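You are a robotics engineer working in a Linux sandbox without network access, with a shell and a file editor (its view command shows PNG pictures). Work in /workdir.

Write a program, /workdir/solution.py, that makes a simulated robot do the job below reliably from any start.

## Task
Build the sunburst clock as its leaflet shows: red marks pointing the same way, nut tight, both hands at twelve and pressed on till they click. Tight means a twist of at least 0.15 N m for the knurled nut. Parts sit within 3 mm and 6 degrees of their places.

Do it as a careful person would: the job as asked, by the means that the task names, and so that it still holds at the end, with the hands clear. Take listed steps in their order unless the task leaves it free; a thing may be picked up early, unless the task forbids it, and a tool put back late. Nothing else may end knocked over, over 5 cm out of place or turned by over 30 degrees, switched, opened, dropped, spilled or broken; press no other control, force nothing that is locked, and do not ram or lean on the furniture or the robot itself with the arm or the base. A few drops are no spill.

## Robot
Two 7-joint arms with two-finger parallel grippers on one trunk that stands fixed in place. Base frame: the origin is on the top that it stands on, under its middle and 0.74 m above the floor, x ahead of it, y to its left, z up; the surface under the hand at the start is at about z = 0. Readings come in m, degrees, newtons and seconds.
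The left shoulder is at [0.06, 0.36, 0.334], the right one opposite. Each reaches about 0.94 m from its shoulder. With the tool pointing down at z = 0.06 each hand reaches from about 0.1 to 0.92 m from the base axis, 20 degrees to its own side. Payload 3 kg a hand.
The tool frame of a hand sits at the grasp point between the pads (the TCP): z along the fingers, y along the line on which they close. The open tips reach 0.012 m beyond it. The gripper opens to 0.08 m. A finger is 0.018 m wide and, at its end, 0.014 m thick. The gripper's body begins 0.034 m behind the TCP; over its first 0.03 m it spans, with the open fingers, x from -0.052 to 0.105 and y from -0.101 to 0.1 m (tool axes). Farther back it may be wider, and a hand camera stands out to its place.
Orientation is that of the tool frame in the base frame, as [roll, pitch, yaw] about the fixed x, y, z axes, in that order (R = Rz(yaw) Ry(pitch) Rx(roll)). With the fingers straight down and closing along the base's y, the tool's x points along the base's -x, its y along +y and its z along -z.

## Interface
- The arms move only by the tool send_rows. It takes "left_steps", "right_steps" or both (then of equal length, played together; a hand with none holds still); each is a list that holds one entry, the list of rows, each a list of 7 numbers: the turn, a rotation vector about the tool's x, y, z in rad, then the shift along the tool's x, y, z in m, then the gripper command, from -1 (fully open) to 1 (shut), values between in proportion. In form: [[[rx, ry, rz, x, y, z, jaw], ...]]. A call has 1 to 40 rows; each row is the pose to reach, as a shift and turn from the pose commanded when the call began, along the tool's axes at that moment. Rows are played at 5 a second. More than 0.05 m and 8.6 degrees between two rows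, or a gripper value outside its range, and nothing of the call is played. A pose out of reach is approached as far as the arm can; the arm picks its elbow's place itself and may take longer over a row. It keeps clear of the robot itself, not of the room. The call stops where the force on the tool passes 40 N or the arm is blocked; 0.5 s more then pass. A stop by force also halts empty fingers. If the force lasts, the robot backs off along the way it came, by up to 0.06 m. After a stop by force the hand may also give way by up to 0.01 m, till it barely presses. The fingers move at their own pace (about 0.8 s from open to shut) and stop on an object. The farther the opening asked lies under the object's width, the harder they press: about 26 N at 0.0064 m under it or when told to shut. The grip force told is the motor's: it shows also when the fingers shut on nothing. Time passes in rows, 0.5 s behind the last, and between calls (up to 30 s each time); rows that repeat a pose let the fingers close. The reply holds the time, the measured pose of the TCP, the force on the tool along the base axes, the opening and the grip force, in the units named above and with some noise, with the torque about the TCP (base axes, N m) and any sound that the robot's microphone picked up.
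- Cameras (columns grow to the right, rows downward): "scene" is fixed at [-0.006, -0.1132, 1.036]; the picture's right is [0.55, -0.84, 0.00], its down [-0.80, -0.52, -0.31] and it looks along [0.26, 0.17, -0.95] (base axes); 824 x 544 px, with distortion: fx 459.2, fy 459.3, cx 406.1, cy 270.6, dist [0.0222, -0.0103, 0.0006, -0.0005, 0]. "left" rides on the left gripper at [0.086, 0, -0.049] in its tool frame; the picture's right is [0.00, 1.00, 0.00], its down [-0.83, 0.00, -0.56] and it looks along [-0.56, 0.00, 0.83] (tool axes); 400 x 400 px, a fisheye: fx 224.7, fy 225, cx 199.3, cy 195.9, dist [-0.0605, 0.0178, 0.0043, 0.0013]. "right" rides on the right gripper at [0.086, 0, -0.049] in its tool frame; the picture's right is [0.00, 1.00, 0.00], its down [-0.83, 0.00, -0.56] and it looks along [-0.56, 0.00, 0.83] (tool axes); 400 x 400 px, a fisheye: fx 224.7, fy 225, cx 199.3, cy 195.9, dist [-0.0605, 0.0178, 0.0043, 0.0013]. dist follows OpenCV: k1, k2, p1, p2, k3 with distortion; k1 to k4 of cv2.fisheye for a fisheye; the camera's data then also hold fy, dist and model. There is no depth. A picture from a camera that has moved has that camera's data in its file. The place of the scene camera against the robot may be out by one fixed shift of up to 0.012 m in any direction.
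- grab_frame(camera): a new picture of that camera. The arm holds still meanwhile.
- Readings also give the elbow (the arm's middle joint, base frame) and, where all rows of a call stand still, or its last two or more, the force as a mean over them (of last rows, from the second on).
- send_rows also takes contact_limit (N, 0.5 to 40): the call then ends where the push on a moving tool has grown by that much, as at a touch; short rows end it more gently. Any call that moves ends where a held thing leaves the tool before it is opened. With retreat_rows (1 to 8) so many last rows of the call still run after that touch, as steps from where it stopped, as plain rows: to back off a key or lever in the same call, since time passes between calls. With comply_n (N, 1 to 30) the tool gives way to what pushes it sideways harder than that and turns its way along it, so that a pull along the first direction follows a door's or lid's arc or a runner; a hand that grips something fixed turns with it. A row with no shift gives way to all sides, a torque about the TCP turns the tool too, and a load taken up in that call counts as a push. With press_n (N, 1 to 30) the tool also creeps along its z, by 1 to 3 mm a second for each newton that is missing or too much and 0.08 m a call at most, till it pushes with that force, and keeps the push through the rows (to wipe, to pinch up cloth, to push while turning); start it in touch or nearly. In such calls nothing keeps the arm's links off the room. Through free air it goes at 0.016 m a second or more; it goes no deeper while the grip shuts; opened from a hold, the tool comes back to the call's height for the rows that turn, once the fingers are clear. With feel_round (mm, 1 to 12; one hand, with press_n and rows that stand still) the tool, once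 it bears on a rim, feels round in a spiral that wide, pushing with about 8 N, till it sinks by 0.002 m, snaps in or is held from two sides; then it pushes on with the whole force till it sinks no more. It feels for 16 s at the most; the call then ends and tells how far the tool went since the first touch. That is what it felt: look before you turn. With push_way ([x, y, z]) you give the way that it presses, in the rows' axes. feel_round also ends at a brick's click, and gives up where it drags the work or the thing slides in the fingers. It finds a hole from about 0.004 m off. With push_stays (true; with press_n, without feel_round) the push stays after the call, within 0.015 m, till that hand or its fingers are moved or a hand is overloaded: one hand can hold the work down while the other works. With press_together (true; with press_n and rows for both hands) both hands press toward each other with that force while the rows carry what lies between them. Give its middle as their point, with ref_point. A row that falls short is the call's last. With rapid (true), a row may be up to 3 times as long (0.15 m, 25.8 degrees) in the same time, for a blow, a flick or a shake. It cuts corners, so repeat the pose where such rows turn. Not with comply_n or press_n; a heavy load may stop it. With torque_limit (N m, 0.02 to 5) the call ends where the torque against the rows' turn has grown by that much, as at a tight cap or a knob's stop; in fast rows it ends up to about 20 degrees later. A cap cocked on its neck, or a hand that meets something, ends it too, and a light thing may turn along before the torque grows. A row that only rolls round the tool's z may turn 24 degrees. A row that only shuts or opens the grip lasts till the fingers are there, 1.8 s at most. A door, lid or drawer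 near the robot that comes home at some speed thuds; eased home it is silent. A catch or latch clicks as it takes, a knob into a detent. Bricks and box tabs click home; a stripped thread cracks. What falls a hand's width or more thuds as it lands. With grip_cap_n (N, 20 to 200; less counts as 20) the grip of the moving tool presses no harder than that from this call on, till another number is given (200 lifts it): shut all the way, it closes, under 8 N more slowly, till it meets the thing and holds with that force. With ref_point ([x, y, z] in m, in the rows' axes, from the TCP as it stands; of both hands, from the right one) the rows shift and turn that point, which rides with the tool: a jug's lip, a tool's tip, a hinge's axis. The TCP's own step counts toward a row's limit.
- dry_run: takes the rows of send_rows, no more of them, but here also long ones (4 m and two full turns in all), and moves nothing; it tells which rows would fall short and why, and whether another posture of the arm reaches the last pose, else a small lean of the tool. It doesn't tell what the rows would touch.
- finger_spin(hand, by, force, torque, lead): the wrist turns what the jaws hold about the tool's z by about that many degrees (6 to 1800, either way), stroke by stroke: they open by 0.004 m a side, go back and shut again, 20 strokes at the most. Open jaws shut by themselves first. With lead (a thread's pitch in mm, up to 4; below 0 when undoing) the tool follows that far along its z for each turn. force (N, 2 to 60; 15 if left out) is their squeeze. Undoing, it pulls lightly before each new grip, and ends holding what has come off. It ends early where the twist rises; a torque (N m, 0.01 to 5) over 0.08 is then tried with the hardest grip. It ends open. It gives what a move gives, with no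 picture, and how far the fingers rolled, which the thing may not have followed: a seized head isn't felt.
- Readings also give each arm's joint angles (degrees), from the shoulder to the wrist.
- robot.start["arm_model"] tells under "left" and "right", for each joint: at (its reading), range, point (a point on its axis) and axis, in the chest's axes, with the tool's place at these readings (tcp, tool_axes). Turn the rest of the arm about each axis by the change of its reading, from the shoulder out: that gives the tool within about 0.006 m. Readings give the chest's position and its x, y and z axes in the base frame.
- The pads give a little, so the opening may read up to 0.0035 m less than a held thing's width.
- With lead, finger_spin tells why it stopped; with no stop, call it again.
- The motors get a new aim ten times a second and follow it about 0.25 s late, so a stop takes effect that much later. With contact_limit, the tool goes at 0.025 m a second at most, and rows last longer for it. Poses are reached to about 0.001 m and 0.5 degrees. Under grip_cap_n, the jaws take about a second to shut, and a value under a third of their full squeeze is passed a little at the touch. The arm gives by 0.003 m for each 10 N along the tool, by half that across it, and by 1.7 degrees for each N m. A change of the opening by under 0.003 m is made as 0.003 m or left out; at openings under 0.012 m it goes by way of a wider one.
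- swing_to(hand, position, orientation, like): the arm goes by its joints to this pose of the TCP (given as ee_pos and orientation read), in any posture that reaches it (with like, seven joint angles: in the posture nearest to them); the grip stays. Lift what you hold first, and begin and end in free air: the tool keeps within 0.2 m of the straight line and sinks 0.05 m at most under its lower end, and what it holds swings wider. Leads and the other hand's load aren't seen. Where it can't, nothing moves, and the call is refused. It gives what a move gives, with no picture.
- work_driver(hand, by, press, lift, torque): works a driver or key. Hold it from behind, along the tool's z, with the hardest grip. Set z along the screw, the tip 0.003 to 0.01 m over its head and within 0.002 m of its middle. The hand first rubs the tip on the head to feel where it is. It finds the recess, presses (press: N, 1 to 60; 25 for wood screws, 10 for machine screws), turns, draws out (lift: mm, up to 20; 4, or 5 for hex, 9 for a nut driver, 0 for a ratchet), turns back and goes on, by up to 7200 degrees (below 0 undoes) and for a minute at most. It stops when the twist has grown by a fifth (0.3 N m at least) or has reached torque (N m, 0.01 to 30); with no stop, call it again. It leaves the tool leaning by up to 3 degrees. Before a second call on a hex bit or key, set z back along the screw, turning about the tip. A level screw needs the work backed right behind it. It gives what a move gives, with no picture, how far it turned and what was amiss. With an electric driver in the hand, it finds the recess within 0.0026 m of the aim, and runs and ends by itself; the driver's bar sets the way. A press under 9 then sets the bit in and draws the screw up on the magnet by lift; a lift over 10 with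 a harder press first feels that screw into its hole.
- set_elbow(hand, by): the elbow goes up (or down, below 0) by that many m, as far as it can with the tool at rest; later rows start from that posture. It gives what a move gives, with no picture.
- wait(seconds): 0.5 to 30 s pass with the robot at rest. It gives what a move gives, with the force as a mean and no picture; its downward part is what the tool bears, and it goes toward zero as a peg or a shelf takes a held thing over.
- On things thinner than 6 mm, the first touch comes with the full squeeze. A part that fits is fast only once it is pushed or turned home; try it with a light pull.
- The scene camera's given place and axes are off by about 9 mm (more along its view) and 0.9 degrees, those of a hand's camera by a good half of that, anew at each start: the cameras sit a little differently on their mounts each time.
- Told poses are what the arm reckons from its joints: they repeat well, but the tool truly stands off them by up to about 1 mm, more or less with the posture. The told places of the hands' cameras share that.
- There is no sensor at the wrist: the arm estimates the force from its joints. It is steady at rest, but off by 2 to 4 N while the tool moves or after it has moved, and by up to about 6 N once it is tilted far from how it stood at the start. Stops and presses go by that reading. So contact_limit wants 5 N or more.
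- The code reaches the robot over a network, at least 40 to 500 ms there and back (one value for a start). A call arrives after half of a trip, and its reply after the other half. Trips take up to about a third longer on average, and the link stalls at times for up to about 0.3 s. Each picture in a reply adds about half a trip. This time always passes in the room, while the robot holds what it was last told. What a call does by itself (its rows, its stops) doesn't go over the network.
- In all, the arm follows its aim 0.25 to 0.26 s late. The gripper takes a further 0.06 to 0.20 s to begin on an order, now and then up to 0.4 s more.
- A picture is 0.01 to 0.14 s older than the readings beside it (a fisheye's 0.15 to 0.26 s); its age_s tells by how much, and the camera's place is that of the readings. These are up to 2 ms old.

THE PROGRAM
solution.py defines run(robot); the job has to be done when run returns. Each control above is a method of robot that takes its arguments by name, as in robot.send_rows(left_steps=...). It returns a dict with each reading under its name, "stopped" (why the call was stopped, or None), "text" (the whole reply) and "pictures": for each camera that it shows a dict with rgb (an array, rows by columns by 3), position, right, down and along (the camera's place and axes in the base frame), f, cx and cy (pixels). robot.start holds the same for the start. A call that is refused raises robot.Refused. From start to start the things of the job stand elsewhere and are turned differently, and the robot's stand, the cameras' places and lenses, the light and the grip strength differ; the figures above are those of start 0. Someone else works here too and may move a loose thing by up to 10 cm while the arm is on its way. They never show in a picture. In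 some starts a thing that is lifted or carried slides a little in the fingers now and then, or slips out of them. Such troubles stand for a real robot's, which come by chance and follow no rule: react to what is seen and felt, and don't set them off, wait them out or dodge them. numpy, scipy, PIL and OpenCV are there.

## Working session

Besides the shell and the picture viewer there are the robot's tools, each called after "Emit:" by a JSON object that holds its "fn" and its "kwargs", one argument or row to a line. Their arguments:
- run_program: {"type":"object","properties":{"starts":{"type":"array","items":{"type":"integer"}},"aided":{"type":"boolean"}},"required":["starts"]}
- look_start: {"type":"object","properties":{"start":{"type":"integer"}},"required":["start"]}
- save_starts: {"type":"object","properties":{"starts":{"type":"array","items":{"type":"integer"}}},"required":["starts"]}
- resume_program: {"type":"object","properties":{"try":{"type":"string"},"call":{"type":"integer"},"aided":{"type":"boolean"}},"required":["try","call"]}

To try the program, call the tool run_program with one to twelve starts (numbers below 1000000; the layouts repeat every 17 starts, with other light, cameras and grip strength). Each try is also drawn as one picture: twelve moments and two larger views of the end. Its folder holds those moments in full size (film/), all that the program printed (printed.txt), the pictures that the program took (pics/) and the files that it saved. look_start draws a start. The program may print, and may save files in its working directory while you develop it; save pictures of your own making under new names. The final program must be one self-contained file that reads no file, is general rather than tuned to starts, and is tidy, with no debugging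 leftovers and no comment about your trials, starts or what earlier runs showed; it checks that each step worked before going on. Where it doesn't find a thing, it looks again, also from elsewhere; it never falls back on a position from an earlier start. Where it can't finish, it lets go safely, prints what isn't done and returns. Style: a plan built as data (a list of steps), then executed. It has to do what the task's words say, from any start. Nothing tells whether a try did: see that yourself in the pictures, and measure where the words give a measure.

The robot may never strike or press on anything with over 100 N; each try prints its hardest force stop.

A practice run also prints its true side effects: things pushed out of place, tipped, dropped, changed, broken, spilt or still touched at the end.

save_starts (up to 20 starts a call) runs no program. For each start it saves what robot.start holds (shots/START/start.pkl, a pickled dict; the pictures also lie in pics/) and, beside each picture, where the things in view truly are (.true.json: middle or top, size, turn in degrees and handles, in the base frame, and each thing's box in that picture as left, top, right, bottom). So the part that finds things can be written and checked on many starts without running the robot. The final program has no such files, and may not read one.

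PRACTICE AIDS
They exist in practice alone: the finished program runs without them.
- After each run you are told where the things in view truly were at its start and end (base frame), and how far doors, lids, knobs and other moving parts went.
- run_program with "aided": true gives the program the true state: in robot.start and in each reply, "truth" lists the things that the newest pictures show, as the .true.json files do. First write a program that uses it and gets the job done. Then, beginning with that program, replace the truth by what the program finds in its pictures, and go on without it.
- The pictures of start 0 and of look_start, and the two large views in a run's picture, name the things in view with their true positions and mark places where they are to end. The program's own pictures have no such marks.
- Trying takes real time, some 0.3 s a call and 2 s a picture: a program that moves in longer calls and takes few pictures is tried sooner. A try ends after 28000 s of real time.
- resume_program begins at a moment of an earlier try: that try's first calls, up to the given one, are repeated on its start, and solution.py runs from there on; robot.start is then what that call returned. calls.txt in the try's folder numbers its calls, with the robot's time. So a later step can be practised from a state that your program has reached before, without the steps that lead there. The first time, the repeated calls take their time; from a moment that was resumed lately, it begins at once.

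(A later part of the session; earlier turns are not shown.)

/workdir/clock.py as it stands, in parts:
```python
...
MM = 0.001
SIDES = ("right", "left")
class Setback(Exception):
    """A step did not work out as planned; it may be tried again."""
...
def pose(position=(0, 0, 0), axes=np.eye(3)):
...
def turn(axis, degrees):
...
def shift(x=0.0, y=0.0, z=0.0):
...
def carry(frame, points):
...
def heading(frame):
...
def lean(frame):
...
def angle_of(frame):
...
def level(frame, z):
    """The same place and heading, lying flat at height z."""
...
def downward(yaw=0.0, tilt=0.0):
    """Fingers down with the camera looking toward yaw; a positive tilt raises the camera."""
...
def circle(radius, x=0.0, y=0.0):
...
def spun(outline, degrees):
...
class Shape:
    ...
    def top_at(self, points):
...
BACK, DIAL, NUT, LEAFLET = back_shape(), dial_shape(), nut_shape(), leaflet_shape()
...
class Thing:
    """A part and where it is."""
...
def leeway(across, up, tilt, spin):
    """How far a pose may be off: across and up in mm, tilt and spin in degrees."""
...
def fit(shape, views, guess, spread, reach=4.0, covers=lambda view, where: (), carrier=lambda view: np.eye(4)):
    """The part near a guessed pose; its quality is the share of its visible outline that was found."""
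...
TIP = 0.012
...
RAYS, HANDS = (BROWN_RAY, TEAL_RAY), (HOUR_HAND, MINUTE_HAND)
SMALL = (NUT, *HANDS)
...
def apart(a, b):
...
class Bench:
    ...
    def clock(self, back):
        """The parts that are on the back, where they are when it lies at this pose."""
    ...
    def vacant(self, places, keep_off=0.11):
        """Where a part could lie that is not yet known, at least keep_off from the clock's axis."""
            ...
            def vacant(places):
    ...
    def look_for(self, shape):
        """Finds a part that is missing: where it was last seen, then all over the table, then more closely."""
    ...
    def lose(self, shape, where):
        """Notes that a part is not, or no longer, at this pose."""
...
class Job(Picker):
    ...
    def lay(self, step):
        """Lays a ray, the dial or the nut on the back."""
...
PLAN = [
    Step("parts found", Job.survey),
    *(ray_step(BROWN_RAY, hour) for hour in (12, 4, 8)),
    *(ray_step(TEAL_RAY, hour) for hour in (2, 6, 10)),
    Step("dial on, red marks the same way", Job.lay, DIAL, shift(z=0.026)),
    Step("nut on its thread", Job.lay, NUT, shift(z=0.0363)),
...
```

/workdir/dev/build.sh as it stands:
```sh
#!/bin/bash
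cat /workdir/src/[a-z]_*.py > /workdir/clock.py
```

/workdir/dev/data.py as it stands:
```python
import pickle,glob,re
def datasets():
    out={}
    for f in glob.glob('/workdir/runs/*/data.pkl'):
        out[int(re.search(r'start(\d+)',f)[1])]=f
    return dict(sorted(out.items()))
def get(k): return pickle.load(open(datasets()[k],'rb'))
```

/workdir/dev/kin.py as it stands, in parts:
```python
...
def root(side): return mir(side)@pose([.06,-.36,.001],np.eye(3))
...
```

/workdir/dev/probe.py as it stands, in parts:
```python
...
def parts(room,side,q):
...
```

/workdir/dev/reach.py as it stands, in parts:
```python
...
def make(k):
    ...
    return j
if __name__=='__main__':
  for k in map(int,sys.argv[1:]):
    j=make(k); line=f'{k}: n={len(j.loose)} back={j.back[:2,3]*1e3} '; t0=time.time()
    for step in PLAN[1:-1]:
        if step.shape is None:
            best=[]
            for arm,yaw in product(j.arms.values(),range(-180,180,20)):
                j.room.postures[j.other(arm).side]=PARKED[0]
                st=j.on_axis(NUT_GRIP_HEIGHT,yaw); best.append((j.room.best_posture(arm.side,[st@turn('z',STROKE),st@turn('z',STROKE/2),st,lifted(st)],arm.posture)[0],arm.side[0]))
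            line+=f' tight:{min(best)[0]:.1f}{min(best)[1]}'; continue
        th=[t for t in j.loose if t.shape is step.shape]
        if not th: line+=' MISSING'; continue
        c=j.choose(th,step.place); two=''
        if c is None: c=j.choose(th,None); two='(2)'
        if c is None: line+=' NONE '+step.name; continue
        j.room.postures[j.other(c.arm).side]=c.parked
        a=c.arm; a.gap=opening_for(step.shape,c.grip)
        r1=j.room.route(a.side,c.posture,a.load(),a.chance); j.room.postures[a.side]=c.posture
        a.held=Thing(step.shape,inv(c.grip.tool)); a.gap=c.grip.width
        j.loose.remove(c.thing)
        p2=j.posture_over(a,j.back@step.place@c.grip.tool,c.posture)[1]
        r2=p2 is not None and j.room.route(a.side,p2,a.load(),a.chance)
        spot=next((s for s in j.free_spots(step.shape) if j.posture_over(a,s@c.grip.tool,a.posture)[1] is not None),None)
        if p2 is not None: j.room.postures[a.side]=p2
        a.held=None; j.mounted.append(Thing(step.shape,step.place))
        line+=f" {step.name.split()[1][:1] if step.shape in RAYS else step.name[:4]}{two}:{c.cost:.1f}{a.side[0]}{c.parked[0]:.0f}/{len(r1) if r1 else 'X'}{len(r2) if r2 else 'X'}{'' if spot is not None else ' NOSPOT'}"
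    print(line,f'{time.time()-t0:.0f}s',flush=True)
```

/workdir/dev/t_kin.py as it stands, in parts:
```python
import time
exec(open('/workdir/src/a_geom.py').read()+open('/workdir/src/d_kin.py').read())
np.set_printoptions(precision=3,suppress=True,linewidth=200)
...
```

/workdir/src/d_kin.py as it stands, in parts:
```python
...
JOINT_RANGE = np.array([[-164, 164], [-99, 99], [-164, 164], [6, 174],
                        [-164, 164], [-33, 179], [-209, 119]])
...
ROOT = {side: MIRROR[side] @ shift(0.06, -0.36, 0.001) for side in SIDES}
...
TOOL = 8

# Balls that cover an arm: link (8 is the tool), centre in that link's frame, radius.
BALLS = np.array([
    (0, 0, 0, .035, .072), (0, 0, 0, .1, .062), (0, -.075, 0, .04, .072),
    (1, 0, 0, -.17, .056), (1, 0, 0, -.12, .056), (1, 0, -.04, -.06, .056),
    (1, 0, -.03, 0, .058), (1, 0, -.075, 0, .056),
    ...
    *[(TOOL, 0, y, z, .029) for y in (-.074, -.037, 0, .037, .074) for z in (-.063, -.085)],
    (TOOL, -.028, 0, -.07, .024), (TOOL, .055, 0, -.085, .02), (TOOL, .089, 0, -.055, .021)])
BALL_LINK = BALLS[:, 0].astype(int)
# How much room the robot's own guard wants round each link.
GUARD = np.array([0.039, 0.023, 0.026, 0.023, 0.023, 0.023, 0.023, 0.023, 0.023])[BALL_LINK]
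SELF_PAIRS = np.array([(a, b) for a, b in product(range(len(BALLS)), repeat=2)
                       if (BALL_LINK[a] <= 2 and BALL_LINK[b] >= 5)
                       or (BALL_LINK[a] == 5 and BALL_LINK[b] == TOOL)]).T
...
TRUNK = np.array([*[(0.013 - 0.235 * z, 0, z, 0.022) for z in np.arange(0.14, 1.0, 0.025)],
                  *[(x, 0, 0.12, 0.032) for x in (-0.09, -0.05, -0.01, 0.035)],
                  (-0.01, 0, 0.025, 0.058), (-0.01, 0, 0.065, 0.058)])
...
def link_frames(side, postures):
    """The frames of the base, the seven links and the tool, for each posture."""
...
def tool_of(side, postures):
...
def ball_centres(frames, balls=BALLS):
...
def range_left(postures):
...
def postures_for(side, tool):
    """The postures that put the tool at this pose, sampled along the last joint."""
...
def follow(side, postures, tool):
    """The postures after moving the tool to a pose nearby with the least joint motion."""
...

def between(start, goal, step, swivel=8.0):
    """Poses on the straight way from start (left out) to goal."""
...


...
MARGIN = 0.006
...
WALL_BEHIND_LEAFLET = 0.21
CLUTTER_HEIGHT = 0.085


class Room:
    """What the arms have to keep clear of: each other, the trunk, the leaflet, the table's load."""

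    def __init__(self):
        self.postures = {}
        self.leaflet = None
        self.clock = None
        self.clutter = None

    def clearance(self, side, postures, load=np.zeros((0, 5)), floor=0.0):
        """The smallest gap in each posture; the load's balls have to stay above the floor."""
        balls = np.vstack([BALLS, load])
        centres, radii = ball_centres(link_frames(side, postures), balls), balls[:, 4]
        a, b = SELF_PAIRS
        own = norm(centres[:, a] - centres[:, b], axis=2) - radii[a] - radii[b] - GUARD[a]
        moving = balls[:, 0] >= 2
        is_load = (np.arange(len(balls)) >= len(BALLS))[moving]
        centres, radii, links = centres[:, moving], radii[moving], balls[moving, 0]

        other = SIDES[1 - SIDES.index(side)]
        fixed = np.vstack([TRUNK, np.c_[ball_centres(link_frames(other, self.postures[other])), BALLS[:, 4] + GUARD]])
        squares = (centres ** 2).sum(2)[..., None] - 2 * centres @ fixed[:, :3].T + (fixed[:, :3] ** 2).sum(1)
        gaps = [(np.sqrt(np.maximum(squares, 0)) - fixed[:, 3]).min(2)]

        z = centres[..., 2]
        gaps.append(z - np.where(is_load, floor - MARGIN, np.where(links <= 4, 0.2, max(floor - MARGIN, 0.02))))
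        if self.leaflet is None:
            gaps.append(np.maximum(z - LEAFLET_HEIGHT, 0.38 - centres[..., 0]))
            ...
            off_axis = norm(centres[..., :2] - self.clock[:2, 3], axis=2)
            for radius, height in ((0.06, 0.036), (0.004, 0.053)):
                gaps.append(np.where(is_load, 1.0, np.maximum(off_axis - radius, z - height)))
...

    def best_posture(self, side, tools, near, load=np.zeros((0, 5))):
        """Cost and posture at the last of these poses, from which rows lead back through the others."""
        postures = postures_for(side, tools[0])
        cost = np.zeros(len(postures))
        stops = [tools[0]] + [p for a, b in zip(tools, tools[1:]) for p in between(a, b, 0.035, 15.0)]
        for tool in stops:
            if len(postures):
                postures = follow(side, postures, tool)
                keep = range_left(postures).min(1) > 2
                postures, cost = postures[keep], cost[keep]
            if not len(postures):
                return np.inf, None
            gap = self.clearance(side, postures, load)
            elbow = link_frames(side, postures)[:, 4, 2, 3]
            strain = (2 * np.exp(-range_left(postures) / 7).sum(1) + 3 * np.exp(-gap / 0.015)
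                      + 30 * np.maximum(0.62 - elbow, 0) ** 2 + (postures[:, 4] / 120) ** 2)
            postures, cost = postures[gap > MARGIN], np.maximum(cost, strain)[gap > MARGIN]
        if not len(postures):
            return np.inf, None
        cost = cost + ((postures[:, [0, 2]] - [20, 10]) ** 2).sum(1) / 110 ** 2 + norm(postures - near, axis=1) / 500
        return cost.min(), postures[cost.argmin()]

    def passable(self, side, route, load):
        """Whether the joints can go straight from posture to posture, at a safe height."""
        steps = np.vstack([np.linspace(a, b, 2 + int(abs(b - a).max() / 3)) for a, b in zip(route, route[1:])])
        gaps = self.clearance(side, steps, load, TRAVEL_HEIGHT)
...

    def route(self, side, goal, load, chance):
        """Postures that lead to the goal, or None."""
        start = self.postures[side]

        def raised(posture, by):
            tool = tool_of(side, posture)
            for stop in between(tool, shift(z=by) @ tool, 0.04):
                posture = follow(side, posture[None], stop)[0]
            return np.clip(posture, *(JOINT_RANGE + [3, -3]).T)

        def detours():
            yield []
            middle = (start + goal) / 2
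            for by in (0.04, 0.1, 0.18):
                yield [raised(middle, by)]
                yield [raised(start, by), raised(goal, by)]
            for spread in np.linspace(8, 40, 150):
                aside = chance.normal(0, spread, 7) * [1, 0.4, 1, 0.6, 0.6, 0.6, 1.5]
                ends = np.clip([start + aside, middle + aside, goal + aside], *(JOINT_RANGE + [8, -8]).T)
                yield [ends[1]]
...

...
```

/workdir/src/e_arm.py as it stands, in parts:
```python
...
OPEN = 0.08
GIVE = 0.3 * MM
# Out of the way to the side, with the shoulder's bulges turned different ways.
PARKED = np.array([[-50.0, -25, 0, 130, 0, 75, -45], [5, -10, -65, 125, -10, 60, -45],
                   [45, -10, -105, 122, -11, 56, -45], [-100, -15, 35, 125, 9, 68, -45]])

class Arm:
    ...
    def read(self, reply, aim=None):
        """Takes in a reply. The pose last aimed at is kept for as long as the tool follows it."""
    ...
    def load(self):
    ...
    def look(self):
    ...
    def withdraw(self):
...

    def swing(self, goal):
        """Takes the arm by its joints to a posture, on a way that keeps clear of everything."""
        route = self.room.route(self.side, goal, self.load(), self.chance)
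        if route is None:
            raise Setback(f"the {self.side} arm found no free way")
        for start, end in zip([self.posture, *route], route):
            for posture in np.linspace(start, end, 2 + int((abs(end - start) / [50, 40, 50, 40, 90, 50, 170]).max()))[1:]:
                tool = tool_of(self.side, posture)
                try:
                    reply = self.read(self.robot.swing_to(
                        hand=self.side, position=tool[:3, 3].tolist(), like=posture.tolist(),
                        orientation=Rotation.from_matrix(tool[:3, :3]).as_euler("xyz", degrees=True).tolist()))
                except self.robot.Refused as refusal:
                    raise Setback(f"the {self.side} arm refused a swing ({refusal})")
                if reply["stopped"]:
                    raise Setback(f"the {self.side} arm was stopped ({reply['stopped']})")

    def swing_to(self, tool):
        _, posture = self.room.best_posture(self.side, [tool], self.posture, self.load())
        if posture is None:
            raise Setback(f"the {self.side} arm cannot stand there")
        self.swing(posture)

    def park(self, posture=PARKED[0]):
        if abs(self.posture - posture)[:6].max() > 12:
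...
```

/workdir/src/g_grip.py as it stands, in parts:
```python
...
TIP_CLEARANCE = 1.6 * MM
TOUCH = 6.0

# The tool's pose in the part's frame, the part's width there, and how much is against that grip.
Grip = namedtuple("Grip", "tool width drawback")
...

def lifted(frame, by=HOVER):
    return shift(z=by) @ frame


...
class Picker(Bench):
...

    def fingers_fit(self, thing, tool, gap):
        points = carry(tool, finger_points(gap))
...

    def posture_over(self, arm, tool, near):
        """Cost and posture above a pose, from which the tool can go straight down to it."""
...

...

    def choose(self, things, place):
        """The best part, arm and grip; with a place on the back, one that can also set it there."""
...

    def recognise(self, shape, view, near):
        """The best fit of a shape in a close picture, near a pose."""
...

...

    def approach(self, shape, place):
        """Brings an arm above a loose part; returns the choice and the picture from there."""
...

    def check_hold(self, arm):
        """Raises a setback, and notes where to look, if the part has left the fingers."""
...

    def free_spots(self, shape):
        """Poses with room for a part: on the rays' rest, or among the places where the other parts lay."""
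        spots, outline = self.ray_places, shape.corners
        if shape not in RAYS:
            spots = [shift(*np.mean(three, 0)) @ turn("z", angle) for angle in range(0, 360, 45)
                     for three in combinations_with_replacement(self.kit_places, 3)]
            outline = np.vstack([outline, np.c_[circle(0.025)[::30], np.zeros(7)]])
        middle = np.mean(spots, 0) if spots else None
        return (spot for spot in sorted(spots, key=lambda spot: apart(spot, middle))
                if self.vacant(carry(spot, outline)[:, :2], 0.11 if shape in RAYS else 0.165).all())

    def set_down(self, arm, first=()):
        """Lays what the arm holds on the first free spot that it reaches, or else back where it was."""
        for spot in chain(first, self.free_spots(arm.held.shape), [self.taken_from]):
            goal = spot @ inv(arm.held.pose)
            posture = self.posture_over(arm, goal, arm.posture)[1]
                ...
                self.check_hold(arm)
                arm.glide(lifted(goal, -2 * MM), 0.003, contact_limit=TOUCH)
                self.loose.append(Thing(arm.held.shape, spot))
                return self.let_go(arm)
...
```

```bash
cd /workdir; cp -r src dev/src_v1; python - <<'E'
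import re
def sub(path, old, new, count=1):
    s=open(path).read()
    assert s.count(old)>=1, (path, old)
    assert count!=1 or s.count(old)==1, (path, old, s.count(old))
    open(path,'w').write(s.replace(old,new))
k='src/d_kin.py'
sub(k,'''# Balls that cover an arm: link (8 is the tool), centre in that link's frame, radius.
BALLS = np.array([
    (0, 0, 0, .035, .072), (0, 0, 0, .1, .062), (0, -.075, 0, .04, .072),
''','''# Balls that cover an arm: link (8 is the tool), centre in that link's frame, radius.
BALLS = np.array([
    (0, 0, 0, .025, .068), (0, 0, 0, .07, .069), (0, 0, 0, .115, .068), (0, -.075, 0, .04, .066),
''')
sub(k,'''    (TOOL, -.028, 0, -.07, .024), (TOOL, .055, 0, -.085, .02), (TOOL, .089, 0, -.055, .021)])
BALL_LINK = BALLS[:, 0].astype(int)
''','''    (TOOL, -.028, 0, -.07, .024), (TOOL, .078, 0, -.075, .03)])
LENS = (TOOL, .089, 0, -.055, .021)
BALL_LINK = BALLS[:, 0].astype(int)
''')
sub(k,'GUARD = np.array([0.039,','GUARD = np.array([0.031,')
sub(k,'''def between(start''','''def distances(points, balls):
    """From each point to the nearest of these balls (x, y, z, radius)."""
    squares = (points ** 2).sum(-1)[..., None] - 2 * points @ balls[:, :3].T + (balls[:, :3] ** 2).sum(1)
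    return (np.sqrt(np.maximum(squares, 0)) - balls[:, 3]).min(-1)


def between(start''')
s=open(k).read()
a=s.index('    def clearance'); b=s.index('        if self.leaflet is None')
s=s[:a]+'''    def clearance(self, side, postures, load=np.zeros((0, 5)), floor=0.0):
        """The smallest gap in each posture; the load's balls have to stay above the floor."""
        balls = np.vstack([BALLS, LENS, load])
        centres, radii = ball_centres(link_frames(side, postures), balls), balls[:, 4]
        a, b = SELF_PAIRS
        own = norm(centres[:, a] - centres[:, b], axis=2) - radii[a] - radii[b] - GUARD[a]
        moving = np.flatnonzero(balls[:, 0] >= 2)
        is_guarded, is_load = moving < len(BALLS), moving > len(BALLS)
        centres, radii, links = centres[:, moving], radii[moving], balls[moving, 0]

        other = SIDES[1 - SIDES.index(side)]
        other_arm = np.c_[ball_centres(link_frames(other, self.postures[other])), BALLS[:, 4] + GUARD]
        z = centres[..., 2]
        gaps = [distances(centres, TRUNK), distances(centres, other_arm) + np.where(is_guarded, 0, 0.018),
                z - np.where(is_load, floor - MARGIN, np.where(links <= 4, 0.2, max(floor - MARGIN, 0.009)))]
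'''+s[b:]
s=s.replace("for radius, height in ((0.06, 0.036), (0.004, 0.053)):","for radius, height in ((0.155, 0.023), (0.06, 0.036), (0.004, 0.053)):")
a=s.index('    def best_posture'); b=s.index('    def passable')
s=s[:a]+'''    def best_posture(self, side, tools, near, load=np.zeros((0, 5))):
        """Cost and posture at the last of these poses, from which rows lead back through the others."""
        if not all(map(hand_fits, tools)):
            return np.inf, None
        postures = postures_for(side, tools[0])
        cost = np.zeros(len(postures))
        for tool in [tools[0], *(stop for a, b in zip(tools, tools[1:]) for stop in between(a, b, 0.035, 15.0))]:
            if not len(postures):
                break
            before, postures = postures, follow(side, postures, tool)
            frames, jump = link_frames(side, postures), abs(postures - before).max(1)
            gap = self.clearance(side, postures, load)
            keep = (gap > MARGIN) & (range_left(postures).min(1) > 2) & (jump < 40)
            keep &= norm(frames[:, TOOL, :3, 3] - tool[:3, 3], axis=1) < 0.5 * MM
            postures, gap, jump, elbow = postures[keep], gap[keep], jump[keep], frames[keep, 4, 2, 3]
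            strain = (2 * np.exp(-range_left(postures) / 7).sum(1) + 3 * np.exp(-gap / 0.015)
                      + 30 * np.maximum(0.62 - elbow, 0) ** 2 + (postures[:, 4] / 120) ** 2
                      + (np.maximum(jump - 16, 0) / 8) ** 2)
            cost = np.maximum(cost[keep], strain)
        if not len(postures):
            return np.inf, None
        cost = cost + ((postures[:, [0, 2]] - [20, 10]) ** 2).sum(1) / 110 ** 2 + norm(postures - near, axis=1) / 500
        return cost.min(), postures[cost.argmin()]

'''+s[b:]
s=s.replace('''    def route(self, side, goal, load, chance):
        """Postures that lead to the goal, or None."""''','''    def route(self, side, goal, load, chance, roundabout=False):
        """Postures that lead to the goal, or None."""''')
s=s.replace('''            yield []
            middle = (start + goal) / 2
            for by in (0.04, 0.1, 0.18):
                yield [raised(middle, by)]
                yield [raised(start, by), raised(goal, by)]
            for spread in np.linspace(8, 40, 150):''','''            middle = (start + goal) / 2
            if not roundabout:
                yield []
                for by in (0.04, 0.1, 0.18):
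                    yield [raised(middle, by)]
                    yield [raised(start, by), raised(goal, by)]
            for spread in np.linspace(8, 40, 150):''')
s=s.replace('''CLUTTER_HEIGHT = 0.085

''','''CLUTTER_HEIGHT = 0.085
BASES = np.vstack([np.c_[carry(ROOT[side], BALLS[:, 1:4]), BALLS[:, 4] + GUARD][BALL_LINK == 0] for side in SIDES])


def hand_fits(tool):
    """Whether the gripper alone has room beside the arms' bases and the trunk."""
    hand = BALLS[BALL_LINK == TOOL]
    return (distances(carry(tool, hand[:, 1:4]), np.vstack([BASES, TRUNK])) - hand[:, 4]).min() > MARGIN

''')
s=s.replace('''def between(start''','''def followed(side, posture, goal):
    """The posture after a straight move of the tool."""
    for stop in between(tool_of(side, posture), goal, 0.04):
        posture = follow(side, posture[None], stop)[0]
    return posture


def between(start''')
s=s.replace('''            tool = tool_of(side, posture)
            for stop in between(tool, shift(z=by) @ tool, 0.04):
                posture = follow(side, posture[None], stop)[0]
            return np.clip(posture, *(JOINT_RANGE + [3, -3]).T)
''','''            higher = followed(side, posture, shift(z=by) @ tool_of(side, posture))
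            return np.clip(higher, *(JOINT_RANGE + [3, -3]).T)
''')
open(k,'w').write(s)

k='src/e_arm.py'
s=open(k).read()
a=s.index('    def swing(self'); b=s.index('    def swing_to(self')
s=s[:a]+'''    def swing(self, goal):
        """Takes the arm by its joints to a posture, on a way that keeps clear of everything."""
        for attempt in range(4):
            route = self.room.route(self.side, goal, self.load(), self.chance, attempt > 0)
            if route is None:
                break
            try:
                for start, end in zip([self.posture, *route], route):
                    for posture in np.linspace(start, end, 2 + int((abs(end - start) / LONGEST_SWING).max()))[1:]:
                        self.hop(posture)
                return
            except self.robot.Refused:
                continue
        raise Setback(f"the {self.side} arm found no free way")

    def hop(self, posture):
        tool = tool_of(self.side, posture)
        reply = self.read(self.robot.swing_to(
            hand=self.side, position=tool[:3, 3].tolist(), like=posture.tolist(),
            orientation=Rotation.from_matrix(tool[:3, :3]).as_euler("xyz", degrees=True).tolist()))
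        if reply["stopped"]:
            raise Setback(f"the {self.side} arm was stopped ({reply['stopped']})")

'''+s[b:]
s=s.replace('''GIVE = 0.3 * MM
''','''GIVE = 0.3 * MM
LONGEST_SWING = np.array([50, 40, 50, 40, 90, 50, 170])
''')
open(k,'w').write(s)
E
bash dev/build.sh; cd dev; python - <<'E'
from pv import *
for q in PARKED: 
    T=tool_of('left',q); print(q,T[:3,3]*1e3,180-lean(T), link_frames('left',q)[4,:3,3]*1e3)
for q in PARKED[1:3]:
    T=tool_of('left',q); G=shift(T[0,3],0.76,0.41)@downward(heading(T)+180)
    p=followed('left',q,G); print(p, tool_of('left',p)[:3,3]*1e3)
    P=postures_for('left',G); i=np.argsort(abs(P[:,0]-q[0])+0.2*abs(P[:,2]-q[2]))[:2]; print(P[i])
E
```

```text
[-50. -25.   0. 130.   0.  75. -45.] [330.93 682.88 428.36] 0.0 [ 22.22 314.97 655.26]
[  5. -10. -65. 125. -10.  60. -45.] [302.73 817.42 319.78] 0.5375419337152607 [ 46.06 436.28 651.25]
[  45.  -10. -105.  122.  -11.   56.  -45.] [318.04 842.31 286.12] 0.5664551885675735 [ 62.68 470.02 641.49]
[-100.  -15.   35.  125.    9.   68.  -45.] [287.09 790.33 378.23] 0.418273544234836 [109.47 351.96 656.72]
[ -1.23 -26.92 -49.11 124.09 -20.73  75.27 -32.  ] [302.73 760.   410.  ]
[[  4.46 -30.19 -53.04 123.78 -24.38  76.75 -29.  ]
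 [  7.82 -32.52 -55.15 123.54 -26.82  77.89 -27.  ]]
[  53.47   32.28 -122.45  122.09   27.43   78.09  -70.59] [318.04 760.   410.  ]
[[  44.66   40.87 -118.4   121.18   35.46   82.81  -77.  ]
 [  47.22   38.06 -119.36  121.49   32.94   81.17  -75.  ]]
```

```bash
cd /workdir/dev; python - <<'E'
from pv import *
for q in ([5,-25,-55,122,-20,70,-45],[45,-20,-95,112,-20,62,-45],[45,-25,-100,118,-25,66,-45],[45,-15,-100,108,-15,60,-45]):
    q=np.array(q,float);T=tool_of('left',q); print(q,T[:3,3]*1e3,180-lean(T), link_frames('left',q)[4,:3,3]*1e3, ball_centres(link_frames('left',q))[:,1].max())
E
```

```text
[  5. -25. -55. 122. -20.  70. -45.] [328.54 780.17 408.49] 4.189213950547099 [-24.43 435.22 640.39] 0.8519061009525887
[ 45. -20. -95. 112. -20.  62. -45.] [386.66 847.05 356.25] 5.871342110190085 [ 36.91 499.31 628.48] 0.917891543831819
[  45.  -25. -100.  118.  -25.   66.  -45.] [324.73 831.92 274.99] 6.214764377518151 [ 13.84 521.06 614.34] 0.9142277785872275
[  45.  -15. -100.  108.  -15.   60.  -45.] [363.42 888.87 390.48] 10.06997188809197 [ 49.83 485.07 635.52] 0.9540785578818035
```

```bash
cd /workdir; python - <<'E'
k='src/e_arm.py'
s=open(k).read()
s=s.replace('''PARKED = np.array([[-50.0, -25, 0, 130, 0, 75, -45], [5, -10, -65, 125, -10, 60, -45],
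                   [45, -10, -105, 122, -11, 56, -45], [-100, -15, 35, 125, 9, 68, -45]])''','''PARKED = np.array([[-50.0, -25, 0, 130, 0, 75, -45], [5, -25, -55, 122, -20, 70, -45],
                   [45, -20, -95, 112, -20, 62, -45], [-100, -15, 35, 125, 9, 68, -45]])''')
open(k,'w').write(s)

k='src/g_grip.py'
s=open(k).read()
a=s.index("# The tool's pose in the part's frame"); b=s.index('def lifted(')
s=s[:a]+'''# The tool's pose in the part's frame before and after the jaws have closed, the part's width there,
# the opening that the jaws need, and how much is against that grip.
Grip = namedtuple("Grip", "tool closed width opening drawback")
Choice = namedtuple("Choice", "cost thing arm grip posture parked")


def grip_at(spot, yaw, tilt, width, play, drawback=0.0, aside=0.0, skew=0.0):
    """A grip with the fingers' lowest corner just above a spot. Set aside or skewed, it pulls the part in."""
    sine, cosine = np.sin(np.radians(tilt)), np.cos(np.radians(tilt))
    over = shift(*spot) @ shift(z=TIP_CLEARANCE + TIP * cosine + 0.009 * abs(sine)) @ turn("z", yaw)
    fingers = shift(0.002 * sine) @ downward(0, tilt)
    opening = (width + 0.018 * abs(np.sin(np.radians(skew)))) / np.cos(np.radians(skew)) + 2 * abs(aside) + play
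    drawback += (1.5 + abs(tilt) / 10 if tilt else 0) + abs(skew) / 5 + abs(aside) / (6 * MM)
    return Grip(over @ turn("z", skew) @ shift(y=aside) @ fingers, over @ fingers, width, opening, drawback)


def ray_width(shape, x):
    return 2 * np.interp(x - np.clip(x, -0.009, 0.009), *shape.corners[2::-1, :2].T)


def grips(shape, tilts=(0, -10, 15, 30)):
    """The grips with which a part can be set on the back."""
    yaws = range(-180, 180, 15)
    if shape in RAYS:
        return [grip_at((x, 0, 0), yaw, tilt, ray_width(shape, x), 0.0055, yaw / 200 + max(-60 * x, 100 * x))
                for x, yaw, tilt in product((0, -0.025, -0.043, 0.025), (0, 180), tilts)]
    if shape is DIAL:
        return [grip_at((*spun((0.055, 0), angle), 0.003), angle + side, tilt, 0.005, 0.011)
                for angle, side, tilt in product(yaws, (90, -90), tilts)]
    if shape is NUT:
        return [grip_at((0, 0, 0), yaw, tilt, 0.026, 0.011) for yaw, tilt in product(yaws, tilts)]
    return [grip_at((0, 0, 0), yaw, tilt, 0.012, 0.011, 4 * np.sin(np.radians(yaw)) ** 2 + (180 - abs(yaw)) / 200)
            for yaw, tilt in product(yaws, tilts)]


def fetching_grips(shape):
    """The grips with which a part can at least be taken out of a tight place."""
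    tilts = (0, -10, 15, 30, 38, 45, 50)
    if shape in RAYS:
        return [grip_at((x, 0, 0), yaw, tilt, ray_width(shape, x), 0.0055, 60 * abs(x), skew=skew)
                for x, yaw, tilt, skew in product((0, -0.025, -0.04, -0.052, 0.025, 0.045), (0, 180), tilts,
                                                  (0, 12, -12, 22, -22)) if x < shape.corners[0, 0]]
    if shape is DIAL:
        return grips(shape, tilts)
    width = 0.026 if shape is NUT else 0.012
    return [grip_at((0, 0, 0), yaw, tilt, width, 0.006, aside=share * (OPEN - width - 0.006) / 2)
            for yaw, tilt, share in product(range(-180, 180, 10), tilts, (0, 0.5, -0.5, 1, -1))]


def finger_points(gap):
    """Points in the ends of the open fingers, in the tool's frame."""
    across = np.linspace(gap / 2, gap / 2 + 0.015, 5)
    return np.array(list(product(np.linspace(-0.01, 0.01, 6), np.r_[across, -across], (TIP, TIP - 0.007))))


'''+s[b:]

a=s.index("    def fingers_fit"); b=s.index('    def posture_over')
s=s[:a]+'''    def has_room(self, thing, grip):
        """Whether the fingers, and the part as they pull it in, stay clear of the other parts."""
        points = carry(grip.tool, finger_points(grip.opening))
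        if not np.allclose(grip.tool, grip.closed):
            points = np.vstack([points, carry(grip.tool @ inv(grip.closed), thing.shape.corners)])
        points = carry(thing.pose, points)
        for other in [*self.loose, Thing(BACK, self.back), *self.clock(self.back)]:
            local = carry(inv(other.pose), points)
            tops = other.shape.top_at(local)
            if other is not thing and ((tops > 0) & (local[:, 2] < tops + 0.5 * MM)).any():
                return False
        return min(norm(points[:, :2] - root[:2, 3], axis=1).min() for root in ROOT.values()) > BASE_RADIUS

'''+s[b:]
s=s.replace("TOUCH = 6.0\n","TOUCH = 6.0\nBASE_RADIUS = 0.088\n")

a=s.index("    def choose("); b=s.index('    def recognise')
s=s[:a]+'''    def choose(self, things, candidates, place=None):
        """The best part, arm and grip; with a place on the back, one that can also set it there."""
        best = Choice(np.inf, None, None, None, None, None)
        standing = dict(self.room.postures)
        for grip, thing in product(sorted(candidates, key=lambda grip: grip.drawback), things):
            tool = thing.pose @ grip.tool
            if grip.drawback + 1 > best.cost or not hand_fits(tool) or not self.has_room(thing, grip):
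                continue
            for parked, arm in product(range(len(PARKED)), self.arms.values()):
                self.room.postures.update({**standing, self.other(arm).side: PARKED[parked]})
                cost = grip.drawback + 1.5 * bool(parked) + (arm.posture[0] < -35) + self.misgiving(arm, tool)
                if cost + 1 > best.cost:
                    continue
                strain, posture = self.posture_over(arm, tool, arm.posture)
                cost += strain
                if cost < best.cost and place is not None:
                    cost += self.posture_over(arm, self.back @ place @ grip.tool, posture)[0]
                if cost < best.cost:
                    best = Choice(cost, thing, arm, grip, posture, PARKED[parked])
            self.room.postures.update(standing)
        return best if best.thing else None

'''+s[b:]

a=s.index("    def approach("); b=s.index('    def check_hold')
s=s[:a]+'''    def approach(self, choice):
        """Brings the hand close above a loose part; returns two pictures of it, or None if it is elsewhere."""
        _, thing, arm, grip, posture, parked = choice
        self.barred.append((arm.side, thing.pose @ grip.tool))
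        self.other(arm).park(parked)
        arm.set_jaw(grip.opening)
        arm.swing(posture)
        high = arm.look()
        if self.confirm(thing, high) and self.has_room(thing, grip):
            arm.move(lifted(thing.pose @ grip.tool, 0.016), 0.005, contact_limit=TOUCH + 2)
            low = arm.look()
            seen = fit(thing.shape, [low], thing.pose, leeway(1, 0.5, 0.3, 1), 4)
            if seen.quality > 0.5:
                thing.pose = flat(seen)
                return [high, low]
            arm.withdraw()
        self.barred.pop()
        return None

    def feel_height(self, arm, thing, grip):
        """The height of what a small part lies on, by a light touch of the fingertips beside it."""
        arm.move(lifted(thing.pose @ grip.tool, 2 * MM), 0.003, contact_limit=TOUCH + 1)
        arm.glide(lifted(thing.pose @ grip.tool, -4 * MM), 0.7 * MM, contact_limit=TOUCH)
        arm.press(4)
        height = arm.tool[2, 3] - grip.tool[2, 3] + TIP_CLEARANCE
        arm.ease()
        if abs(height - thing.pose[2, 3]) > 2.5 * MM:
            raise Setback(f"the fingers met something beside the {thing.shape.name}")
        return height

    def close_on(self, arm, thing, grip):
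        arm.move(thing.pose @ grip.tool, 0.002, contact_limit=TOUCH + 1)
        for gap in np.arange(grip.opening - 0.015, grip.width + 0.01, -0.015):
            arm.set_jaw(gap)
        arm.set_jaw(0.0)
        if not -0.004 < arm.gap - grip.width < 0.003:
            raise Setback(f"the fingers did not close well on the {thing.shape.name}")

    def lift(self, arm, thing, in_hand):
        self.barred.pop()
        self.loose.remove(thing)
        self.taken_from = arm.tool @ in_hand
        arm.held, arm.held_gap = Thing(thing.shape, in_hand), arm.gap
        arm.rise(HOVER, 0.015)

    def take(self, choice, views):
        """Grips a part, lifts it, and learns exactly how it sits in the fingers."""
        _, thing, arm, grip, _, _ = choice
        small = thing.shape in SMALL
        if small:
            where, spread = level(thing.pose, self.feel_height(arm, thing, grip)), leeway(1, 0.02, 0.1, 2)
        else:
            where, spread = thing.pose, leeway(1, 0.7, 0.3, 1)
        thing.pose = flat(fit(thing.shape, views, where, spread, 3))
        self.close_on(arm, thing, grip)
        view = arm.look()
        seen = fit(thing.shape, [view], thing.pose, leeway(1, 0.02 if small else 0.1, 0.3, 2), 4)
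        if seen.quality < 0.4:
            raise Setback(f"the {thing.shape.name} moved as the fingers closed")
        self.lift(arm, thing, inv(view.tool) @ seen.pose)

    def fetch(self, choice):
        """Moves a part from a tight place to one where the hand has more room."""
        _, thing, arm, grip, _, _ = choice
        self.close_on(arm, thing, grip)
        self.lift(arm, thing, inv(grip.closed))
        self.set_down(arm)

    def pick(self, shape, place):
        """Picks up a loose part for a place on the back and returns the arm that holds it."""
        for _ in range(6):
            things = [thing for thing in self.loose if thing.shape is shape] or self.look_for(shape)
            direct = self.choose(things, grips(shape), place)
            choice = direct or self.choose(things, fetching_grips(shape))
            if choice is None:
                self.loose = [thing for thing in self.loose if thing.shape is not shape]
                self.lose(shape, things[0].pose)
                raise Setback(f"the {shape.name} is out of reach")
            views = self.approach(choice)
            if views and direct:
                self.take(choice, views)
                return choice.arm
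            if views:
                self.fetch(choice)
        raise Setback(f"the {shape.name} is not where it was seen")

'''+s[b:]

a=s.index("    def free_spots("); b=s.index('    def set_down')
s=s[:a]+'''    def free_spots(self, shape):
        """Poses with room for a part, away from the arms' bases: on the rays' rest, or near where the others lay."""
        spots, outline, headings = self.ray_places, shape.corners, [0]
        if shape not in RAYS:
            corners = [*self.kit_places, self.back[:2, 3]]
            spots = [shift(*np.mean(four, 0)) for four in combinations_with_replacement(corners, 4)]
            outline, headings = np.vstack([outline, np.c_[circle(0.025)[::30], np.zeros(7)]]), range(0, 360, 45)

        def crampedness(spot):
            return sum(np.exp(-apart(spot, post) / 0.05) for post in (*ROOT.values(), shift(-0.02), self.back))

        return (spot @ turn("z", angle) for spot, angle in product(sorted(spots, key=crampedness), headings)
                if self.vacant(carry(spot @ turn("z", angle), outline)[:, :2], 0.11 if shape in RAYS else 0.165).all())

'''+s[b:]
s=s.replace('''                arm.glide(lifted(goal, -2 * MM), 0.003, contact_limit=TOUCH)
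''','''                arm.glide(lifted(goal, 3 * MM), 0.005, contact_limit=TOUCH + 2)
                arm.glide(lifted(goal, -2 * MM), MM, contact_limit=TOUCH)
''')
open(k,'w').write(s)
E
bash dev/build.sh; cd dev; python - <<'E'
s=open('reach.py').read()
a=s.index("if __name__")
s=s[:a]+'''if __name__=='__main__':
  for k in map(int,sys.argv[1:]):
    j=make(k); line=f'{k}: '; t0=time.time()
    for step in PLAN[1:-1]:
        if step.shape is None: continue
        for stage in range(3):
            th=[t for t in j.loose if t.shape is step.shape]
            if not th: line+=' MISSING'; break
            c=j.choose(th,grips(step.shape),step.place); direct=c is not None
            if c is None: c=j.choose(th,fetching_grips(step.shape))
            if c is None: line+=' NONE '+step.name; break
            j.room.postures[j.other(c.arm).side]=c.parked
            a=c.arm; a.gap=c.grip.opening
            r1=j.room.route(a.side,c.posture,a.load(),a.chance); j.room.postures[a.side]=c.posture
            a.held=Thing(step.shape,inv(c.grip.closed)); a.gap=c.grip.width
            j.loose.remove(c.thing)
            spot=next((s for s in j.free_spots(step.shape) if j.posture_over(a,s@c.grip.closed,a.posture)[1] is not None),None)
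            goal=j.back@step.place if direct else spot
            p2=None if goal is None else j.posture_over(a,goal@c.grip.closed,c.posture)[1]
            r2=p2 is not None and j.room.route(a.side,p2,a.load(),a.chance)
            if p2 is not None: j.room.postures[a.side]=p2
            a.held=None
            D=inv(c.grip.closed)@c.grip.tool
            line+=f" {step.name.split()[1][:1] if step.shape in RAYS else step.name[:4]}{'' if direct else f'(F t{180-lean(c.grip.tool):.0f} sk{angle_of(D):.0f} as{norm(D[:3,3])*1e3:.0f} x{c.grip.closed[0,3]*1e3:.0f} ->{None if spot is None else spot[:2,3]*1e3})'}:{c.cost:.1f}{a.side[0]}{c.parked[0]:.0f}/{len(r1) if r1 else 'X'}{len(r2) if r2 else 'X'}{'' if spot is not None else ' NOSPOT'}"
            if direct: j.mounted.append(Thing(step.shape,step.place)); break
            if spot is None: break
            j.loose.append(Thing(step.shape,spot))
    print(line,f'{time.time()-t0:.0f}s',flush=True)
'''
open('reach.py','w').write(s)
E
export OMP_NUM_THREADS=1; (python reach.py 0 1 4 5 2 3 6 7 > r1.txt 2>&1 &  python reach.py 11 16 8 9 10 12 13 14 15 > r2.txt 2>&1; wait); cat r1.txt r2.txt
```

```text
0:  b:4.4r-50/X1 b:2.9r-50/12 b:7.7r45/12 t:2.9r-50/21 t:3.7r-50/13 t:7.0r5/22 dial:3.4l-50/X2 nut :3.5l45/11 hour:6.6l-50/31 minu(F t50 sk0 as0 x1 ->[ 284. -364.]):10.2l-50/12 minu:5.0l5/23 15s
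1:  b:3.7l-50/12 b:4.9l-50/33 b(F t30 sk0 as0 x-53 ->[432.14 428.11]):12.1r-50/23 b:5.5l-50/13 t:2.6l-50/33 t:5.0l-50/23 t:5.7l-50/33 dial:1.9l-50/11 nut :1.7l-50/11 hour:2.1l-50/22 minu:14.8r-50/33 11s
4:  b:4.1l-50/12 b:3.8r-50/22 b:4.0r-50/11 t:2.9r-50/12 t:2.8r-50/12 t:3.4r-50/13 dial:2.0r-50/22 nut :3.0l-50/21 hour(F t50 sk0 as31 x-1 ->[ 382. -277.]):15.8r-50/12 hour:3.4r-50/32 minu:6.6r-50/33 9s
5:  b:4.3l-50/12 b:5.2l-50/33 b(F t38 sk22 as0 x-53 ->[389.37 320.03]):16.8r-50/22 b:3.8r-50/32 t:3.8l-50/12 t:4.9r-50/22 t(F t30 sk0 as0 x-53 ->[435.84 313.96]):10.3r-50/22 t:3.8l-50/11 dial:2.4r-50/11 nut :2.3r-50/12 hour:3.2l-50/11 minu:3.8l45/11 12s
2:  b:4.0l-50/12 b:4.4r-50/31 b:5.1r-50/32 t:3.7r-50/11 t:4.0r-50/22 t:3.6l-50/12 dial:2.3l-50/11 nut :1.7l-50/11 hour:3.2l-50/12 minu:4.7l-50/11 8s
3:  b:5.5r-50/22 b:4.2l-50/12 b:7.5r-50/22 t:4.0l-50/12 t:3.9l-50/22 t:5.9r45/21 dial:1.5r-50/22 nut :3.4r-50/33 hour:3.3r-50/33 minu:3.9r-50/33 14s
6:  b:3.7l-50/12 b:4.6l-50/33 b:6.8r45/22 t:2.6l-50/12 t:3.9l-50/22 t:5.1l-50/33 dial:2.0l-50/11 nut :1.5l-50/11 hour:4.5l-50/21 minu:9.7l45/11 9s
7:  b:3.6r-50/32 b:3.4r-50/22 b:4.4r-50/12 t:2.8r-50/12 t:3.7r-50/21 t:4.0l-50/12 dial:3.0r-50/11 nut :2.0r-50/22 hour:2.8l-50/12 minu:2.1l-50/11 7s
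11:  b:4.1l-50/13 b:3.8r-50/22 b:3.3r-50/12 t:3.1r-50/22 t:3.9r-50/12 t:3.8l-50/13 dial:2.1l-50/12 nut :1.9l-50/12 hour:8.5l5/11 minu:4.3l45/11 8s
16:  b:5.1r-50/11 b:2.7r-50/12 b:2.4r-50/12 t:3.3r-50/12 t:2.5r-50/12 t:2.6r-50/12 dial:1.3r-50/11 nut :4.9l45/11 hour:4.8l45/11 minu:4.0r-50/13 8s
8:  b:3.7l-50/12 b:3.0l-50/22 b:3.8r-50/22 t:3.0r-50/12 t:3.5r-50/21 t:4.2l-50/11 dial:2.3l-50/11 nut :1.6l-50/11 hour:2.7l-50/12 minu:3.0r-50/11 5s
9:  b:3.7l-50/12 b:5.1l-50/33 b:11.8l-50/32 t:2.7l-50/23 t:5.4l-50/23 t:6.6r5/22 dial:1.3r-50/21 nut :1.6r-50/11 hour:3.7l-50/21 minu:4.4l-50/11 12s
10:  b:4.0l-50/12 b:4.8l-50/33 b:10.2r-50/12 t:3.7l-50/12 t:4.6l-50/22 t:5.8l-50/33 dial:2.0l-50/12 nut :1.4l-50/11 hour:1.7l-50/12 minu:5.1l45/11 8s
12:  b:3.3r-50/12 b:4.4r-50/23 b:5.1l-50/11 t:3.8l-50/12 t:3.0l-50/22 t:3.4r-50/12 dial:2.1r-50/22 nut :5.6r-50/33 hour:7.2r-50/33 minu:6.7r-50/11 27s
13:  b:3.7r-50/12 b:2.9r-50/11 b:3.7r-50/12 t:2.7r-50/22 t:3.2r-50/12 t:4.2l-50/13 dial:2.5l-50/22 nut :1.5l-50/11 hour:1.9l-50/11 minu:4.1l5/11 6s
14:  b:3.7r-50/31 b:2.7r-50/12 b:3.8r-50/21 t:2.9r-50/12 t:3.7l-50/13 t:3.1l-50/22 dial:2.3l-50/12 nut :2.1l-50/12 hour:1.8l-50/11 minu:2.6l-50/11 5s
15:  b:5.1l-50/12 b:5.8r45/22 b:10.9r-50/22 t:4.0r-50/33 t:4.9r-50/12 t:6.7r-50/12 dial:1.5r-50/12 nut :2.9l-50/31 hour:2.9l-50/11 minu:6.4r-50/13 10s
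```

```bash
cd /workdir/dev; cat > t12.py <<'E'
from reach import *
j=make(0); step=PLAN[1]
c=j.choose([t for t in j.loose if t.shape is step.shape],grips(step.shape),step.place)
a=c.arm; a.gap=c.grip.opening; print(c.posture,a.posture,c.thing.pose[:3,3])
steps=np.linspace(a.posture,c.posture,40)
print(j.room.clearance(a.side,steps,a.load(),TRAVEL_HEIGHT)*1e3)
print(tool_of(a.side,steps)[::4,:3,3]*1e3)
for i in range(5): t0=time.time(); print(j.room.route(a.side,c.posture,a.load(),a.chance),time.time()-t0)
E
python t12.py
```

```text
[ 49.4   44.96  18.18  92.13 -17.91  45.8  -17.82] [-50. -25.   0. 130.   0.  75. -45.] [0.35 0.27 0.01]
[ 27.24  27.53  27.83  28.13  28.44  28.59  28.69  28.79  28.9   29.03  29.16  29.3   12.98  -5.54 -22.65 -38.27 -52.28 -64.6  -75.16 -83.86 -90.66 -95.55 -98.47 -99.32 -98.08 -94.72 -89.22 -81.59
 -72.81 -83.88 -90.5  -81.07 -69.96 -67.48 -37.73  -9.25  17.86  36.15  26.21  14.6 ]
[[ 330.93 -682.88  428.36]
 [ 418.87 -646.63  410.31]
 [ 501.84 -585.8   387.41]
 [ 572.46 -501.2   359.79]
 [ 623.61 -395.96  327.72]
 [ 649.18 -275.37  291.64]
 [ 644.77 -146.55  252.08]
 [ 608.18  -17.8   209.65]
 [ 539.74  102.12  165.03]
 [ 442.33  204.79  118.86]]
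None 0.6027054786682129
[array([ 12.12, -25.94,  30.92, 116.9 , -27.71,  47.49, -40.23]), array([ 49.4 ,  44.96,  18.18,  92.13, -17.91,  45.8 , -17.82])] 0.3772575855255127
[array([ 33.06,   0.87,  19.65, 142.77, -19.24,  64.05,  35.33]), array([ 49.4 ,  44.96,  18.18,  92.13, -17.91,  45.8 , -17.82])] 0.39397192001342773
[array([  4.39,  -7.72,  39.85, 106.9 ,   9.83,  94.06, -31.01]), array([ 49.4 ,  44.96,  18.18,  92.13, -17.91,  45.8 , -17.82])] 0.3087918758392334
[array([ 55.39,  -3.64,   4.73, 153.44, -14.9 ,  54.7 , -48.7 ]), array([ 49.4 ,  44.96,  18.18,  92.13, -17.91,  45.8 , -17.82])] 0.5332655906677246
```

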